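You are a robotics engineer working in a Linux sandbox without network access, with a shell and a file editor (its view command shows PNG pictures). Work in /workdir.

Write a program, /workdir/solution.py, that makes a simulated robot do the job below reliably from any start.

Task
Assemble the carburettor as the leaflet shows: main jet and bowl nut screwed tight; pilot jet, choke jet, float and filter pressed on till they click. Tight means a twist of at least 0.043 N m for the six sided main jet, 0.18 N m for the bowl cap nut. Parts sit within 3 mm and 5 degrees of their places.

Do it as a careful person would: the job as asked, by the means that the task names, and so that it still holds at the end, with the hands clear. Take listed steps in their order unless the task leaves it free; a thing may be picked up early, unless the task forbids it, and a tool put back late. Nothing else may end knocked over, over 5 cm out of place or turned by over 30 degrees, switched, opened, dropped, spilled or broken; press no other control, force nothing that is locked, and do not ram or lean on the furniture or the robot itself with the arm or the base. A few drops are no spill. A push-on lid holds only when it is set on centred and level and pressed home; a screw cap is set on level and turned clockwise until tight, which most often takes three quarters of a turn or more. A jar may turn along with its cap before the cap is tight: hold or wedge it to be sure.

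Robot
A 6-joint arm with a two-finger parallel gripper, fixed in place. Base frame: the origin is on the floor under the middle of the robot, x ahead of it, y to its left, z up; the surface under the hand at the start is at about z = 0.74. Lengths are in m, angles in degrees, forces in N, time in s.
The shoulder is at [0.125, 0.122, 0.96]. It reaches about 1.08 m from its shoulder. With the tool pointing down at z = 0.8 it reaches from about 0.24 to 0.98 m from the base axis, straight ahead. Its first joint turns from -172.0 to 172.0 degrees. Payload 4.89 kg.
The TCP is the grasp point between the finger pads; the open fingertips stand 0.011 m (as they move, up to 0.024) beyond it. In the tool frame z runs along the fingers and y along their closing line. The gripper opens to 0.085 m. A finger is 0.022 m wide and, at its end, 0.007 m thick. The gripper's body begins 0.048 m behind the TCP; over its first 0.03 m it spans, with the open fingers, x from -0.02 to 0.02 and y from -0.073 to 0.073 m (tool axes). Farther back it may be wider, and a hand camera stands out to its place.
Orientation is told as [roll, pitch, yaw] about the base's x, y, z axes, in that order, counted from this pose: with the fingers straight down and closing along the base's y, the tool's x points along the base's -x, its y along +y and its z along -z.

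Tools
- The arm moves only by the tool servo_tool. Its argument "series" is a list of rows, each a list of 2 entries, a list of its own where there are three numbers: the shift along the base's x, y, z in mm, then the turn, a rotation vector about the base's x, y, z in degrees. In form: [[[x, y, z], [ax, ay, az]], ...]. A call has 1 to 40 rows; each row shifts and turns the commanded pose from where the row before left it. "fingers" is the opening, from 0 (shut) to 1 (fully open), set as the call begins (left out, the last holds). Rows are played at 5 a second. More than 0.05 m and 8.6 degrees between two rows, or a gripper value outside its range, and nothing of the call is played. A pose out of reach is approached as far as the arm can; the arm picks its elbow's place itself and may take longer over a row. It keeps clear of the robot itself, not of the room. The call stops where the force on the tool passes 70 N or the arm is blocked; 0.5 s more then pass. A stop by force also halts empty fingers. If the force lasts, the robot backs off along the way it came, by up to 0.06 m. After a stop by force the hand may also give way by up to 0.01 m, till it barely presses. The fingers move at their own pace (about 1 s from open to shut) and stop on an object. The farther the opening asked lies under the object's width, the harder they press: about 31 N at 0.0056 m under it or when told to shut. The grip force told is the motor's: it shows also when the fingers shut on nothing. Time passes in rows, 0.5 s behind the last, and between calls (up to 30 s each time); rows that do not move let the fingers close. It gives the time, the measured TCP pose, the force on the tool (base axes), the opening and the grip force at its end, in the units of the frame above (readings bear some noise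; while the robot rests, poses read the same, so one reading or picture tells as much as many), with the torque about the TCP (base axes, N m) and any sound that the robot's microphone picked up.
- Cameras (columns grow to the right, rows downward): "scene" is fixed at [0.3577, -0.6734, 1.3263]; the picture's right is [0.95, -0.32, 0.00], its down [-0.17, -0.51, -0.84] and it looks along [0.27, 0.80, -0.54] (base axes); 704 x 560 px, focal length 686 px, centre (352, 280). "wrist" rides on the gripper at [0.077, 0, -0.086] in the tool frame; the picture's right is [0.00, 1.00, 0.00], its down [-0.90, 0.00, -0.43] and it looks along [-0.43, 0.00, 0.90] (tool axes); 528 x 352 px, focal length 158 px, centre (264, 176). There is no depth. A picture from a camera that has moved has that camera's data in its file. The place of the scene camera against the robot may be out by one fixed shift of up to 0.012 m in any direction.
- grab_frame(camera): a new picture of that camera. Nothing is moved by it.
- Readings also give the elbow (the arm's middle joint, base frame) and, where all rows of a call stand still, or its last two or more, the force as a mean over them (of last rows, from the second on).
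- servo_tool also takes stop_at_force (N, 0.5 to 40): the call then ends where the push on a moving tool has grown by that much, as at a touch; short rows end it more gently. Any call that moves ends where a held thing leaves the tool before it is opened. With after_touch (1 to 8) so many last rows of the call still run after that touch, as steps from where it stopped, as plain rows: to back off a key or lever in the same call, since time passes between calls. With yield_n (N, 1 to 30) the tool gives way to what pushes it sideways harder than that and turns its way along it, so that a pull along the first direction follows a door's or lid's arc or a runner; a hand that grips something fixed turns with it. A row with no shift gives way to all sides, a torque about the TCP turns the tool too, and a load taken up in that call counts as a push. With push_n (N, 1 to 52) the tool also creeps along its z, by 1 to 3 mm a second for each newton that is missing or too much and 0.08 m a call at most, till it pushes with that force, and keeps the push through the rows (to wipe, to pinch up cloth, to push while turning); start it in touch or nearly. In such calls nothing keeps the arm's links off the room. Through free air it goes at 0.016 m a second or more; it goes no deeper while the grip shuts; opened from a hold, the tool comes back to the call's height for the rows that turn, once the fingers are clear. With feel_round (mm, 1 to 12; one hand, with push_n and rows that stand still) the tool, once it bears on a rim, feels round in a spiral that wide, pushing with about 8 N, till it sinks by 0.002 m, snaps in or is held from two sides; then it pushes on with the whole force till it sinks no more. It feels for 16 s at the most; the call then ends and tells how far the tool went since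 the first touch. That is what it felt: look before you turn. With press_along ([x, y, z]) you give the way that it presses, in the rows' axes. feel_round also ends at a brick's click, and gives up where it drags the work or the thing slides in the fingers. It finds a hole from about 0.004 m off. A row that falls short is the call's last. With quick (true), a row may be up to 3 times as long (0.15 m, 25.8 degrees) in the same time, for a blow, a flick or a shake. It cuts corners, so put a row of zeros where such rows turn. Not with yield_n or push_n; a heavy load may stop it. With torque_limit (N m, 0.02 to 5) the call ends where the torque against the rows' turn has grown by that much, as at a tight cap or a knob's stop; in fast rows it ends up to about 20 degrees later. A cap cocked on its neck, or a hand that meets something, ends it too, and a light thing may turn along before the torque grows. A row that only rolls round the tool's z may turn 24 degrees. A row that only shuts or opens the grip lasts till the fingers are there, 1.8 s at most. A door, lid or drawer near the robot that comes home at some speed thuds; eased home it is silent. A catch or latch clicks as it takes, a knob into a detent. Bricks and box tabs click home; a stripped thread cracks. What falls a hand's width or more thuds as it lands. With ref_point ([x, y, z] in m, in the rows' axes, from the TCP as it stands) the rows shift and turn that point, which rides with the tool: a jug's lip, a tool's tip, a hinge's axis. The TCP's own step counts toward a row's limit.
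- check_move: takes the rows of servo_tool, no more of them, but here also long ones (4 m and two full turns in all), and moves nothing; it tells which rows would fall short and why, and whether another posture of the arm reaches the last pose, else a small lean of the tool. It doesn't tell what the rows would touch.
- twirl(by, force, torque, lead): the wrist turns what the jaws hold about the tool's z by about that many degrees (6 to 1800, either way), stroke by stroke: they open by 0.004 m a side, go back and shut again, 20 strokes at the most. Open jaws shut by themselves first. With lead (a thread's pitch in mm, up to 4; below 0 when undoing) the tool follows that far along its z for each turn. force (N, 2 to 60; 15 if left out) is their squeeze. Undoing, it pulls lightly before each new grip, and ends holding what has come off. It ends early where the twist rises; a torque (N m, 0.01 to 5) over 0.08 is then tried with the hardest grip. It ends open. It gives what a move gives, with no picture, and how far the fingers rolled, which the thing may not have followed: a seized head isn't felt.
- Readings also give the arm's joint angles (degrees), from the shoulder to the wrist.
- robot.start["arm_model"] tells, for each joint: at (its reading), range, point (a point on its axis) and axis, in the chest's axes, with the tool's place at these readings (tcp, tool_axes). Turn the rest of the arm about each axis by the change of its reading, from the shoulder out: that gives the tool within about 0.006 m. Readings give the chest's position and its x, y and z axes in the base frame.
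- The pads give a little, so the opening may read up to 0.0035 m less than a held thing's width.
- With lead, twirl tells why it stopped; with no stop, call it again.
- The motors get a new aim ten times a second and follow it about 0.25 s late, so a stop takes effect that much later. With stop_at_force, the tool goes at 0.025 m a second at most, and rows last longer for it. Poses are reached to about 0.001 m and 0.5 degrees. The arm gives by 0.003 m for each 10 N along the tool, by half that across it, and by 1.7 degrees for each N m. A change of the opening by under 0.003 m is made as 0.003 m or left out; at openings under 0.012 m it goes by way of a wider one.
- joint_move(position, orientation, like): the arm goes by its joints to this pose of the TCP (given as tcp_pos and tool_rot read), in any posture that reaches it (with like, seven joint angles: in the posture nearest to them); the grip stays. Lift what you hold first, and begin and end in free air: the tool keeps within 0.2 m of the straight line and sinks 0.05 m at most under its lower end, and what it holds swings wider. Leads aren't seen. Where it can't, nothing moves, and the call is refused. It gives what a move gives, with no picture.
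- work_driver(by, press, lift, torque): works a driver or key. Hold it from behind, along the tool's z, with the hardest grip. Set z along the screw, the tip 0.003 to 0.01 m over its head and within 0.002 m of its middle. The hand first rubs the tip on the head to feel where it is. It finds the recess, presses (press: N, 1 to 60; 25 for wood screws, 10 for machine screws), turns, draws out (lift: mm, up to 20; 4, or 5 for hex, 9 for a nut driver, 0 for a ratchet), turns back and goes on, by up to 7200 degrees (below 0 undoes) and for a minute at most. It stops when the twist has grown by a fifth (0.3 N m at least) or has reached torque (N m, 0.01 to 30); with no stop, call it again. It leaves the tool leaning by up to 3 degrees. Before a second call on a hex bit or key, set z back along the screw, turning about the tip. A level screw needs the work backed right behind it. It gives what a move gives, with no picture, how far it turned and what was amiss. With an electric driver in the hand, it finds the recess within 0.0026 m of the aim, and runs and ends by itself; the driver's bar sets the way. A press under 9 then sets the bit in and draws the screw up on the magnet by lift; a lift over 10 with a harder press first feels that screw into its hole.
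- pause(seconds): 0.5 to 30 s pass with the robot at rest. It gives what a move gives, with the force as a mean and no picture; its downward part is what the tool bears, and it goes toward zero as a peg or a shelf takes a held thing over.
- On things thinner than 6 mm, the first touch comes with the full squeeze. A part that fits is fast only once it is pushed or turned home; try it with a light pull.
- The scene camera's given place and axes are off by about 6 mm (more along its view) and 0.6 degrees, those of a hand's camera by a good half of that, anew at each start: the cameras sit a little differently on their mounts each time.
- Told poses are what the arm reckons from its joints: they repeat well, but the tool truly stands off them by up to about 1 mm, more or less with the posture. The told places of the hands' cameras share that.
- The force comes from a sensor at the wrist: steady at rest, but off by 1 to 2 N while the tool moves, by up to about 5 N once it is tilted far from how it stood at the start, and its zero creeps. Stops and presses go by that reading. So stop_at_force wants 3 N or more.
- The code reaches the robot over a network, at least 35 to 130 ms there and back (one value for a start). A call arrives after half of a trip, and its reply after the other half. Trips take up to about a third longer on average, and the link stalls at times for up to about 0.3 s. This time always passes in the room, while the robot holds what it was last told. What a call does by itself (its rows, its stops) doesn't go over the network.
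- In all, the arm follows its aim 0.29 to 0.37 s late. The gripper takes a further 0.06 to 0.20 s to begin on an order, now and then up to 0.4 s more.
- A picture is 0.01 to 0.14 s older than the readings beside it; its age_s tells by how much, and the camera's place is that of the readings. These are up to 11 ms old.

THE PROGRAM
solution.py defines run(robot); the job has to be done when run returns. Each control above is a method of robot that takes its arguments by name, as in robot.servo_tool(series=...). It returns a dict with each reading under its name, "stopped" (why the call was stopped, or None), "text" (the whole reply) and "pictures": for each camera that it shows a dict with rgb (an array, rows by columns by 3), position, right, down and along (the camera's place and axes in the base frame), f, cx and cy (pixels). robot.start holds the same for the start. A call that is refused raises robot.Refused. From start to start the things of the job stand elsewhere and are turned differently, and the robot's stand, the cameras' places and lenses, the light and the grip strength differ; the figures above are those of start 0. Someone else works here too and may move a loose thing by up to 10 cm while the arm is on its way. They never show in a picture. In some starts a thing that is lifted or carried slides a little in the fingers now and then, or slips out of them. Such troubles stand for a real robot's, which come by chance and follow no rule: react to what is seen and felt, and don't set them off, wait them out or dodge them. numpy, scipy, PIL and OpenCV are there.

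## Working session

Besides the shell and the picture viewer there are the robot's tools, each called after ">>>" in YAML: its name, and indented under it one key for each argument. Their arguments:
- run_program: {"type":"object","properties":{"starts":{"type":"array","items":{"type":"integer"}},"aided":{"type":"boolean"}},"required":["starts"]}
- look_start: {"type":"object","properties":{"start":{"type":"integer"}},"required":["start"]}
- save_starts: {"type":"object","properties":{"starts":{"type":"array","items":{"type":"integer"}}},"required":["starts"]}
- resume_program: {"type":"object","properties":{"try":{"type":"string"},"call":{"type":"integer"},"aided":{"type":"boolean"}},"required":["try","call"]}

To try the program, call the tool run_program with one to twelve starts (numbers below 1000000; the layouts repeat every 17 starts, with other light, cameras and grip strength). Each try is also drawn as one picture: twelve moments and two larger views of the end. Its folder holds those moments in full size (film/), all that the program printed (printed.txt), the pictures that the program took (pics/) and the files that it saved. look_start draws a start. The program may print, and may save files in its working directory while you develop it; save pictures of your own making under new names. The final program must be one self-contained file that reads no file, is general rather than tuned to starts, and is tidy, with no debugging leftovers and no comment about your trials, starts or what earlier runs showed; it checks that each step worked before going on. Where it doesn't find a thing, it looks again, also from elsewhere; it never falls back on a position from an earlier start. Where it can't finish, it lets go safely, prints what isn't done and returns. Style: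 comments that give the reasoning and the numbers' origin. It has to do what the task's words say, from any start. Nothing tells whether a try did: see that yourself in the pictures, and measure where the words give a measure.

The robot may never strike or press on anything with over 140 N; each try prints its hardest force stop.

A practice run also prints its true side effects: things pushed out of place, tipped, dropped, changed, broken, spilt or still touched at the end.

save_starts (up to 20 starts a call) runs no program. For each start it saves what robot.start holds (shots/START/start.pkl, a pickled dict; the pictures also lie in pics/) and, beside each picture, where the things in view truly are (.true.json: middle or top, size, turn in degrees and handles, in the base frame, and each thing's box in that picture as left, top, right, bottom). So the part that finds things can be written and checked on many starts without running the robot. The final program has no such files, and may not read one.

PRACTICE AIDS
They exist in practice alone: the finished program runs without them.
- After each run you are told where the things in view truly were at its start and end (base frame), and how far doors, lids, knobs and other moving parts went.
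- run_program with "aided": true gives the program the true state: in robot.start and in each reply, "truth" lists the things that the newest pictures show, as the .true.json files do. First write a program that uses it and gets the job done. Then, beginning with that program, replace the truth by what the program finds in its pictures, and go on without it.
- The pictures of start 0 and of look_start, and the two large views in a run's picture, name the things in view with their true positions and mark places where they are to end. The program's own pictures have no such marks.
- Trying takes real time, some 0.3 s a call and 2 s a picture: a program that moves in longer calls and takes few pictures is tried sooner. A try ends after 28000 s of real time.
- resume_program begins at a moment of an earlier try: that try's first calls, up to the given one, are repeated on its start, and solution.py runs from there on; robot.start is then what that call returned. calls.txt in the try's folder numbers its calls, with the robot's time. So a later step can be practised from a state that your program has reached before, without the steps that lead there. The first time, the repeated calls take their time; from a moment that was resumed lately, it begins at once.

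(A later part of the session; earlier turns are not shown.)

```bash
cd /workdir && ls && wc -l src/*.py
```

```text
build.sh
dev
pics
runs
shots
solution.py
src
start0
v
   178 src/a_geom.py
    83 src/b_models.py
   161 src/c_arm.py
    88 src/d_hand.py
   332 src/e_vision.py
   236 src/f_find.py
   316 src/g_world.py
   173 src/h_plan.py
   380 src/i_job.py
    53 src/j_dev.py
  2000 total
```

```bash
cd /workdir && cat build.sh && cat src/a_geom.py src/b_models.py
```

```text
#!/bin/bash
# build.sh [extra files]: concatenates the modules into solution.py
cd /workdir; cat "$@" > solution.py; python3 -c "import ast;ast.parse(open('solution.py').read())"
from contextlib import suppress
from itertools import islice
from typing import NamedTuple

import cv2
import numpy as np
from scipy import ndimage
from scipy.spatial import ConvexHull, cKDTree
from scipy.spatial.transform import Rotation

# ---------------------------------------------------------------------------
# Poses: 4 x 4 matrices, lengths in mm, angles in degrees.
# ---------------------------------------------------------------------------

def shift(x=0.0, y=0.0, z=0.0):
    T = np.eye(4)
    T[:3, 3] = x, y, z
    return T


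def turn(x=0.0, y=0.0, z=0.0):
    """Rotation by the rotation vector (x, y, z)."""
    T = np.eye(4)
    T[:3, :3] = Rotation.from_rotvec([x, y, z], degrees=True).as_matrix()
    return T


def twist(v):
    """Pose from six numbers: a shift and a rotation vector."""
    return shift(*v[:3]) @ turn(*v[3:6])


def rotvec(T):
    return Rotation.from_matrix(T[:3, :3]).as_rotvec(degrees=True)


def inv(T):
    out = np.eye(4)
    out[:3, :3] = T[:3, :3].T
    out[:3, 3] = -T[:3, :3].T @ T[:3, 3]
    return out


def apply(T, points):
    return np.asarray(points, float) @ T[:3, :3].T + T[:3, 3]


def heading(v):
    return np.degrees(np.arctan2(v[1], v[0]))


def wrap(angle, period=360.0):
    return (angle + period / 2) % period - period / 2


def norm(v):
    return np.linalg.norm(v, axis=-1)


# ---------------------------------------------------------------------------
# Shapes: every thing is a union of convex solids, each with a colour.
# ---------------------------------------------------------------------------

def box(x0, x1, y0, y1, z0, z1):
    return np.array([(x, y, z) for x in (x0, x1) for y in (y0, y1) for z in (z0, z1)], float)


def lathe(profile, x=0.0, y=0.0, sides=24):
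    """Corners of an upright round (or six-sided) solid; profile is [(radius, z), ...]."""
    a = np.arange(sides) * 2 * np.pi / sides
    return np.vstack([np.c_[x + r * np.cos(a), y + r * np.sin(a), np.full(sides, z)]
                      for r, z in profile])


def rod(r, z0, z1, x=0.0, y=0.0, sides=24):
    return lathe([(r, z0), (r, z1)], x, y, sides)


def outline(hx, hy, r, steps=5):
    """Corners of a rectangle with half sides hx, hy and corner radius r."""
    a = np.linspace(0, np.pi / 2, steps)
    quarter = np.c_[hx - r + r * np.cos(a), hy - r + r * np.sin(a)]
    return np.vstack([quarter, quarter[::-1] * (-1, 1), -quarter, quarter[::-1] * (1, -1)])


def slab(corners, z0, z1):
    return np.vstack([np.c_[corners, np.full(len(corners), z)] for z in (z0, z1)])


def ring(outer, inner, z0, z1):
    """A flat ring between two outlines, cut into convex pieces."""
    return [slab(np.array([outer[i - 1], outer[i], inner[i], inner[i - 1]]), z0, z1)
            for i in range(len(outer))]


class Shape:
    """Solids [(colour, corners), ...] with sample points along their edges."""

    def __init__(self, solids, spacing=1.0):
        self.solids, self.spacing = solids, spacing
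        self.corners = np.vstack([c for _, c in solids])
        self.middle = (self.corners.min(0) + self.corners.max(0)) / 2
        self.radius = norm(self.corners - self.middle).max()
        stops = np.cumsum([len(c) for _, c in solids])
        self.spans = [slice(stop - len(c), stop) for stop, (_, c) in zip(stops, solids)]
        self.centres = np.array([c.mean(0) for _, c in solids])
        planes, ends, normals, base = [], [], [], 0
        for _, corners in solids:
            hull = ConvexHull(corners)
            planes.append(np.unique(hull.equations.round(5), axis=0))
            for i, (simplex, neighbours) in enumerate(zip(hull.simplices, hull.neighbors)):
                for m, j in enumerate(neighbours):
                    n1, n2 = hull.equations[i, :3], hull.equations[j, :3]
                    if j > i and n1 @ n2 < 0.9999:
                        ends.append(base + np.delete(simplex, m))
                        normals.append((n1, n2))
            base += len(corners)
        self.first_plane = np.cumsum([0] + [len(p) for p in planes[:-1]])
        self.planes = np.vstack(planes)
        ends = np.array(ends)
        length = norm(self.corners[ends[:, 1]] - self.corners[ends[:, 0]])
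        count = np.maximum(np.round(length / spacing), 1).astype(int)
        edge = np.repeat(np.arange(len(ends)), count)
        part = np.concatenate([(np.arange(n) + 0.5) / n for n in count])
        a, b = self.corners[ends[edge, 0]], self.corners[ends[edge, 1]]
        points = a + part[:, None] * (b - a)
        n1, n2 = np.array(normals)[edge].transpose(1, 0, 2)
        # A seam where two solids meet flush shows no edge.
        sharp = (n1 * n2).sum(1) < 0.8
        covered = (self.contains(points + 0.03 * n1 - 0.03 * n2)
                   | self.contains(points + 0.03 * n2 - 0.03 * n1))
        real = ~(sharp & covered & ~self.contains(points + 0.03 * (n1 + n2)))
        self.points, self.n1, self.n2, self.sharp = points[real], n1[real], n2[real], sharp[real]
        self.tangents = ((b - a) / length[edge, None])[real]

    def back_to_front(self, eye):
        return np.argsort(self.centres @ (eye - self.middle))

    def distances(self, points):
        """Signed distance of the points to each solid (too small beside its corners)."""
        return np.maximum.reduceat(points @ self.planes[:, :3].T + self.planes[:, 3],
                                   self.first_plane, axis=1)

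    def contains(self, points):
        return self.distances(points).min(1) < 0

    def skin(self, spacing):
        """Points spread over the outer faces."""
        points = []
        for _, corners in self.solids:
            for a, b, c in corners[ConvexHull(corners).simplices]:
                n = int(max(norm(np.array([b - a, c - a, c - b]))) / spacing) + 1
                u, v = np.mgrid[:n + 1, :n + 1].reshape(2, -1, 1) / n
                points.append((a + u * (b - a) + v * (c - a))[(u + v)[:, 0] < 1.001])
        points = np.vstack(points)
        points = points[np.unique((points / spacing).round(), axis=0, return_index=True)[1]]
        return np.vstack([self.corners, points[self.distances(points).min(1) > -0.2]])

    def hides(self, points, eye):
        """Which points are hidden from the eye by one of the solids."""
        rays = eye - points
        rays /= norm(rays)[:, None]
        # The ray starts 0.4 mm out, and the solids are shrunk by 0.03 mm, so that
        # an edge isn't hidden by its own faces.
        height = (points + 0.4 * rays) @ self.planes[:, :3].T + self.planes[:, 3] + 0.03
        slope = rays @ self.planes[:, :3].T
        cross = -height / np.where(np.abs(slope) < 1e-9, 1e-9, slope)
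        entering = slope <= -1e-9
        enter = np.maximum.reduceat(np.where(entering, cross, 0.0), self.first_plane, axis=1)
        leave = np.minimum.reduceat(np.where(entering, 1e9, cross), self.first_plane, axis=1)
        return (np.maximum(enter, 0) < leave).any(1)

    def seen_edges(self, eye):
        """Indices of the edge samples that show from the eye (in the shape's frame)."""
        rays = eye - self.points
        front1, front2 = (rays * self.n1).sum(1) > 0, (rays * self.n2).sum(1) > 0
        index = np.flatnonzero((front1 != front2) | (front1 & self.sharp))
        return index[~self.hides(self.points[index], eye)]


# ---------------------------------------------------------------------------
# The things. Sizes are measured from camera pictures, to about 0.2 mm.
# A part's z runs along its axis as assembled, from its lower end up.
# ---------------------------------------------------------------------------

def along_y(corners, z):
    return apply(shift(z=z) @ turn(x=-90), corners)


def along_x(corners, y, z):
    return apply(shift(y=y, z=z) @ turn(y=90), corners)


def body_solids():
    """Origin on the table under the tower; x points to the forks and the leaflet."""
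    solids = [('red', box(-49.7, 49.7, -64.8, 64.8, 0, 6)),
              ('grey', rod(15.5, 6, 60)),
              ('grey', slab(outline(33.1, 29.1, 6), 75, 80)),
              ('grey', slab(outline(29.6, 25.6, 3.1), 80, 84)),
              ('grey', box(-22, 22, -20, 20, 60, 75)),
              ('grey', box(19.2, 33.2, -57.5, -20, 68, 73)),
              ('brass', rod(2.55, 73, 85.5, 26.1, -50.5)),
              ('grey', along_y(rod(24.1, 33, 54.3, sides=40), 51.8)),
              ('grey', along_y(lathe([(17.4, 27), (24.1, 33)], sides=40), 51.8)),
              ('grey', along_y(rod(17.4, -51.6, 33, sides=40), 51.8)),
              ('brass', along_x(rod(5, -39, -35, sides=6), 0, 51.8)),
              ('black', along_x(rod(3, -35, -26), 0, 51.8)),
              ('grey', along_x(rod(4.7, -26, -10), 0, 51.8))]
    solids += [('steel', rod(5.5, 6, 10, x, y, 6)) for x in (-39.2, 39.2) for y in (-54.1, 54.1)]
    # Choke socket, pilot socket, tower and needle seat, each with its dark bore.
    for colour, x, y, r, bore, top in (('grey', -21, -13, 6, 3.4, 93), ('grey', -21, 13, 5.25, 2.55, 92.7),
                                       ('grey', 0, 0, 7, 4.8, 118), ('brass', 16, 0, 5, 2.85, 92)):
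        solids += [(colour, rod(r, 84, top, x, y)), ('black', rod(bore, top - 1, top + 0.1, x, y))]
    for y in (-17, 17):
        solids += [('grey', box(x0, x1, y - 1.9, y + 1.9, z0, z1)) for x0, x1, z0, z1 in
                   ((20.5, 28.5, 84, 98.9), (20.5, 22.65, 98.9, 104.4), (26.35, 28.5, 98.9, 104.4))]
    return solids


def float_solids():
    """Two black lobes, joined by a brass plate to the steel hinge pin."""
    solids = []
    for side in (-1, 1):
        middle = (side * 15.85, -5.35)
        solids.append(('black', np.vstack([slab(outline(6.45, 15.15, 2, 3) + middle, 1.2, 17.4),
                                           slab(outline(5.25, 13.95, 1, 3) + middle, 0, 18.6)])))
    return solids + [('steel', along_x(rod(1.5, -20, 20, sides=16), 17.6, 12.2)),
                     ('brass', box(-12.3, 12.3, 4.7, 17.6, 11.7, 12.7))]


def circle(r):
    return rod(r, 0, 1)[:24, :2]


SHAPES = {name: Shape(solids, spacing) for name, spacing, solids in (
    ('body', 1.5, body_solids()),
    ('choke jet', 0.8, [('steel', lathe([(2.1, 0), (2.6, 0.5), (2.6, 8.2)])), ('green', rod(4.9, 8.2, 19))]),
    ('pilot jet', 0.8, [('brass', lathe([(1.35, 0), (1.85, 0.5), (1.85, 8)])), ('brass', rod(3.9, 8, 19))]),
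    ('needle', 0.8, [('pink', lathe([(1, 0), (2.2, 3)])), ('steel', lathe([(2.5, 3), (2.5, 15.1), (2.1, 15.5)]))]),
    ('tube', 0.8, [('brass', rod(3.4, 0, 26)), ('brass', rod(5.5, 26, 32)), ('brass', rod(2.6, 31, 32.1))]),
    ('main jet', 0.8, [('brass', lathe([(2.1, 0), (2.5, 0.4), (2.5, 4.7)])),
                       ('brass', apply(turn(z=30), rod(5.15, 4.7, 12.6, sides=6)))]),
    ('float', 1.0, float_solids()),
    ('gasket', 1.5, [('orange', c) for c in ring(outline(30.1, 34, 7), outline(26.1, 30, 3), 0, 1.5)]),
    ('bowl', 1.5, [('grey', c) for c in ring(outline(29.1, 33.2, 6.2, 3), outline(26.3, 30.4, 3.4, 3), 0, 28.5)]
     + [('grey', slab(outline(29.1, 33.2, 6.2, 3), 28.5, 31)), ('black', rod(7.2, 30, 31.1)),
        ('black', slab(outline(26.4, 30.5, 3.4, 3), 28.4, 29)), ('black', rod(7.2, 28.2, 28.4))]),
    ('washer', 1.0, [('red', c) for c in ring(circle(12.1), circle(7.35), 0, 2)]),
    ('nut', 1.0, [('brass', apply(turn(z=30), lathe([(12.7, 0), (12.7, 21.1), (11.3, 23)], sides=6))),
                  ('brass', rod(7.1, -0.1, 1))]),
    ('filter', 1.0, [('black', rod(6.3, 0, 15.2)), ('white', rod(3, 42, 52)),
                     ('cream', lathe([(9, 15.2), (11, 17.2), (11, 40), (9, 42)]))]),
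    ('jet block', 4.0, [('wood', box(-70, 70, -50, 50, 0, 10)), ('wood', box(43, 47, 9, 41, 10, 17))]),
    ('ribbed board', 3.0, [('wood', box(-45, 45, -20, 20, 0, 6)), ('wood', box(-45, 45, -16, -8, 6, 14)),
                           ('wood', box(-45, 45, 8, 16, 6, 14))]),
    ('peg block', 3.0, [('wood', box(-25, 25, -25, 25, 0, 10)), ('wood', rod(2.5, 10, 17))]),
    ('fuse block', 4.0, [('pine', box(-65, 65, -55, 55, 0, 16)), ('pine', box(-48, 48, -38, 38, 16, 24))]),
    ('leaflet', 8.0, [('white', np.array([(x, y, z) for x, z in ((0, 0), (193, 0), (193, 265))
                                          for y in (-210, 210)], float))]),
)}
SHAPES['other leaflet'] = SHAPES['leaflet']
```

```bash
cd /workdir && cat src/c_arm.py src/d_hand.py
```

```text
# ---------------------------------------------------------------------------
# The arm.
# ---------------------------------------------------------------------------

DOWN = np.diag([-1.0, 1.0, -1.0, 1.0])   # tool axes at roll, pitch, yaw = 0
FULL_OPENING = 85.0
ROW_SHIFT, ROW_TURN, ROWS = 45.0, 8.2, 40  # just under servo_tool's limits
STILL = [[0.0, 0.0, 0.0], [0.0, 0.0, 0.0]]


class Trouble(Exception):
    """A step didn't work out; the message says what was seen or felt."""


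class Slipped(Trouble):
    """The held part has left the fingers."""


class Missing(Trouble):
    """The part was let go at its seat, but isn't in it."""


class Lost(Trouble):
    """The part is nowhere to be seen."""


def raised(T, by):
    return shift(z=by) @ T


def fingertip(opening):
    """How far the fingertips stand beyond the TCP: they swing on 57 mm links."""
    return np.sqrt(57.15 ** 2 - (opening / 2 - 6.3) ** 2) - 32.8


def lean_and_yaw(T):
    """Splits an orientation into a yaw about the vertical and a lean away from it."""
    axis = np.cross((0, 0, -1), T[:3, 2])
    lean = axis / max(norm(axis), 1e-9) * np.degrees(np.arctan2(norm(axis), -T[2, 2]))
    return lean, heading((turn(*-lean) @ T @ DOWN)[:3, 0])


class Arm:
    """Moves the tool by poses. `aim` is the commanded pose, `pose` the measured one."""

    def __init__(self, robot):
        self.robot = robot
        self.opening = FULL_OPENING
        self.clicks = 0
        self.read(robot.start)
        self.aim = self.pose
        model = robot.start['arm_model']
        chest = np.array(robot.start['chest position']) * 1000
        point, axis = chest + np.array(model['point']) * 1000, np.array(model['axis'])

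        def across(a, b):
            return norm(np.cross(point[a] - point[b], axis[1]))

        self.base = point[0]
        self.upper_arm, self.forearm = across(1, 3), across(3, 4)
        self.side_offset = (point[6] - point[0]) @ axis[1]
        self.wrist_link = (point[5] - point[6]) @ axis[5]
        self.hand_length = (chest + np.array(model['tcp']) * 1000 - point[5]) @ axis[6]

    def read(self, reply):
        self.pose = shift(*np.array(reply['tcp_pos']) * 1000)
        self.pose[:3, :3] = (Rotation.from_euler('xyz', reply['tool_rot'], degrees=True).as_matrix()
                             @ DOWN[:3, :3])
        self.width = reply['gripper_width'] * 1000
        self.force = np.array(reply['contact_force'])
        self.clicks += 'snap' in str(reply.get('heard'))
        self.reply = reply
        return reply

    def posture(self, T):
        """First joint, last joint, stretch (0 to 1) and the wrist's centres for a tool pose."""
        wrist = T[:3, 3] - self.hand_length * T[:3, 2]
        out = wrist - self.base
        swing = heading(out) - np.degrees(np.arcsin(min(self.side_offset / norm(out[:2]), 1)))
        side = turn(z=swing)[:3, 1]
        link = np.cross(side, T[:3, 2])
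        link /= norm(link)
        roll = np.degrees(np.arctan2(np.cross(link, T[:3, 0]) @ T[:3, 2], link @ T[:3, 0]))
        knee = wrist + self.wrist_link * link
        forearm_end = knee - self.side_offset * side
        stretch = norm(forearm_end - self.base) / (self.upper_arm + self.forearm)
        return swing, roll, stretch, np.array([wrist, knee, forearm_end])

    def between(self, A, B, step=ROW_SHIFT):
        """Poses on the straight way from A to B, yawing round the way that the last joint allows."""
        (lean_a, yaw_a), (lean_b, yaw_b) = lean_and_yaw(A), lean_and_yaw(B)
        change = np.subtract(self.posture(B)[:2], self.posture(A)[:2])
        by_joints = change[0] - change[1]
        yaw = by_joints + wrap(yaw_b - yaw_a - by_joints)
        way, lean = B[:3, 3] - A[:3, 3], lean_b - lean_a
        n = int(max(norm(way) / step, (abs(yaw) + norm(lean)) / ROW_TURN)) + 1
        return [shift(*A[:3, 3] + s * way) @ turn(*lean_a + s * lean) @ turn(z=yaw_a + s * yaw) @ DOWN
                for s in np.arange(1, n + 1) / n]

    def rows(self, poses):
        return [[(B[:3, 3] - A[:3, 3]).tolist(), rotvec(B @ inv(A)).tolist()]
                for A, B in zip([self.aim] + poses, poses)]

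    def servo(self, rows, **options):
        return self.read(self.robot.servo_tool(series=rows, fingers=self.opening / FULL_OPENING, **options))

    def lag(self, T):
        """How much farther the tool is from T than the arm's give under its load explains."""
        return max(norm((T - self.pose)[:3, 3]), norm(rotvec(T @ inv(self.pose)))) - 0.6 * norm(self.force)

    def move(self, *stops, step=ROW_SHIFT, rest=1, **options):
        """Goes through the stops in straight lines. Returns why it was stopped, or None."""
        poses = []
        for A, B in zip((self.aim,) + stops, stops):
            poses += self.between(A, B, step)
        poses += [poses[-1]] * rest
        for i in range(0, len(poses), ROWS):
            part = poses[i:i + ROWS]
            stopped = self.servo(self.rows(part), **options)['stopped']
            # After a long swing, the arm may need a moment more. What is left then is rounding.
            late = not stopped and self.lag(part[-1]) > 2
            if late:
                stopped = self.servo([STILL] * 5)['stopped'] or self.lag(part[-1]) > 6 and 'the arm fell short'
                log('LAG', inv(part[-1]) @ self.pose, self.force, stopped)  # DEV
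            self.aim = self.pose if stopped or late else part[-1]
            if stopped and 'left the tool' in stopped:
                raise Slipped('it slipped out of the fingers')
            if stopped:
                return stopped
        return None

    def lower(self, z, force, step):
        """Goes straight down to the height z in steps of that length, or till it pushes with that force."""
        return self.move(raised(self.aim, z - self.aim[2, 3]), step=step, stop_at_force=force)

    def grip(self, opening):
        self.opening = opening
        return self.servo([STILL])

    def settle(self, T):
        """Takes out what the pose is off by. The arm's aim goes in steps of 1 mm and 0.5 degrees."""
        for _ in range(2):
            self.aim = self.pose
            if np.abs(T - self.pose)[:3, 3].max() < 0.55 and norm(rotvec(T @ inv(self.pose))) < 0.6:
                break
            self.move(T, rest=2)
        self.aim = self.pose

    def point(self, T, tip):
        """Settles at T, then leans the tool by up to 1.5 degrees till the tip (a point in the tool's
        frame) stands over its place to 0.2 mm: finer than a shift can do."""
        self.settle(T)
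        for _ in range(3):
            lever = self.pose[:3, :3] @ tip
            miss = (apply(T, tip) - apply(self.pose, tip)) * (1, 1, 0)
            lean = np.degrees(np.cross(lever * (0, 0, 1), miss)) / lever[2] ** 2
            if norm(miss) < 0.2 or norm(lean) < 0.3 or norm(rotvec(turn(*lean) @ self.pose @ inv(T))) > 1.5:
                break
            self.move(shift(*self.aim[:3, 3]) @ turn(*lean) @ shift(*-self.aim[:3, 3]) @ self.aim, rest=2)


# ---------------------------------------------------------------------------
# Room for the hand.
# ---------------------------------------------------------------------------

def hand_boxes(opening):
    """Boxes round the hand in the tool frame: (x0, x1, y0, y1, z0, z1, wanted gap).

    With a pair of openings, they hold the fingers all the way between the two.
    """
    face, wide = np.min(opening) / 2, np.max(opening) / 2
    tip, short = fingertip(2 * face), fingertip(2 * wide)
    finger = [(-11, 11, face, wide + 7, short - 38, tip, 0.0),               # pad
              (-7.5, 7.5, face, wide + 13.5, short - 40, tip - 6, 0.0),      # its backing
              (-14, 14, face, wide + 32, short - 66, tip - 39, 1.0),         # knuckle
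              (-20, 20, 0, max(wide + 32, 62), -100, tip - 62, 2.0)]         # links
    return np.array(finger + [(x0, x1, -y1, -y0, z0, z1, gap) for x0, x1, y0, y1, z0, z1, gap in finger]
                    + [(-40, 40, -40, 40, -200, -75, 3.0),               # gripper body and flange
                       (-56, -35, -18, 18, -122, -84, 3.0),              # its plug
                       (35, 75, -10, 10, -132, -100, 3.0),               # camera stalk
                       (70, 88, -14, 14, -118, -84, 3.0),                # camera
                       (65, 99, -14, 14, -108, -88, 3.0)], float)


WRIST_RADIUS = 85.0   # holds each wrist joint's housing, with a gap

# Spacing of the points that stand for a thing, and the gap to keep from it.
# The leaflet stands loose and is placed least exactly.
OBSTACLES = {'leaflet': (9.0, 12.0), 'other leaflet': (9.0, 12.0),
             'fuse block': (6.0, 5.0), 'jet block': (4.0, 1.0),
             'ribbed board': (3.0, 1.0), 'peg block': (3.0, 1.0), 'bowl': (3.0, 0.5), 'body': (2.5, 0.0)}
SKINS = {name: shape.skin(OBSTACLES.get(name, (2.0,))[0]) for name, shape in SHAPES.items()}


class Room:
    """Tells the room round the hand (mm, 15 at most) among things at the given poses."""

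    def __init__(self, arm, table, poses, failed=()):
        self.arm, self.table, self.failed = arm, table, failed
        self.clouds = [apply(pose, SKINS[name]) for name, pose in poses.items()]
        self.gaps = [OBSTACLES.get(name, (0, 0.5))[1] for name in poses]
        self.middles = np.array([apply(pose, SHAPES[name].middle) for name, pose in poses.items()]).reshape(-1, 3)
        self.radii = np.array([SHAPES[name].radius for name in poses])

    def __call__(self, T, opening, load=None, floor=np.inf):
        """`load`: corners of a held part in the tool frame. `floor`: a level that the fingers may touch."""
        _, roll, stretch, joints = self.arm.posture(T)
        # The last joint ends near 170 degrees; nearer than 200 mm the wrist meets the arm's own stand.
        if abs(roll) > 163 or stretch > 0.97 or norm(joints[:, :2] - self.arm.base[:2]).min() < 200:
            return -99.0
        boxes = hand_boxes(opening)
        if load is not None:
            boxes = np.vstack([boxes, np.r_[np.c_[load.min(0), load.max(0)].ravel(), 0]])
        middle, half = (boxes[:, 1:6:2] + boxes[:, 0:6:2]) / 2, (boxes[:, 1:6:2] - boxes[:, 0:6:2]) / 2
        bottom = apply(T, middle)[:, 2] - half @ np.abs(T[2, :3]) - boxes[:, 6]
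        grazing = (boxes[:, 6] == 0) & (bottom > floor - 1)

        def distances(points):
            out = np.abs(points[:, None] - middle) - half
            excused = np.outer(points @ T[2, :3] + T[2, 3] < floor + 0.8, grazing)
            return (norm(np.maximum(out, 0)) + np.minimum(out.max(2), 0) - boxes[:, 6] + 15 * excused).min(1)

        least = min(15.0, bottom[~grazing].min() - self.table, joints[:, 2].min() - WRIST_RADIUS - self.table)
        low, high = (middle - half).min(0) - 27, (middle + half).max(0) + 27
        near_hand = distances(apply(inv(T), self.middles)) < self.radii + 27
        for cloud, gap, centre, radius, near in zip(self.clouds, self.gaps, self.middles, self.radii, near_hand):
            for joint in joints[norm(joints - centre) < radius + WRIST_RADIUS + 27]:
                least = min(least, norm(cloud - joint).min() - gap - WRIST_RADIUS)
            if near:
                local = apply(inv(T), cloud)
                local = local[((local > low) & (local < high)).all(1)]
                if len(local):
                    least = min(least, distances(local).min() - gap)
        return least

    def from_above(self, T, opening, wanted=15.0, floor=np.inf):
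        """The least room on the way straight down to T; gives up where it's less than `wanted`."""
        least = self(T, opening, floor=floor)
        for height in (8, 20, 40, 70, 110):
            if least < wanted:
                break
            least = min(least, self(raised(T, height), opening, floor=floor))
        # A pose that has failed before comes last.
        for U in self.failed:
            if norm((T - U)[:3, 3]) < 6 and norm(rotvec(T @ inv(U))) < 20:
                least = min(least, 0.4 * min(least, 2))
        return least
```

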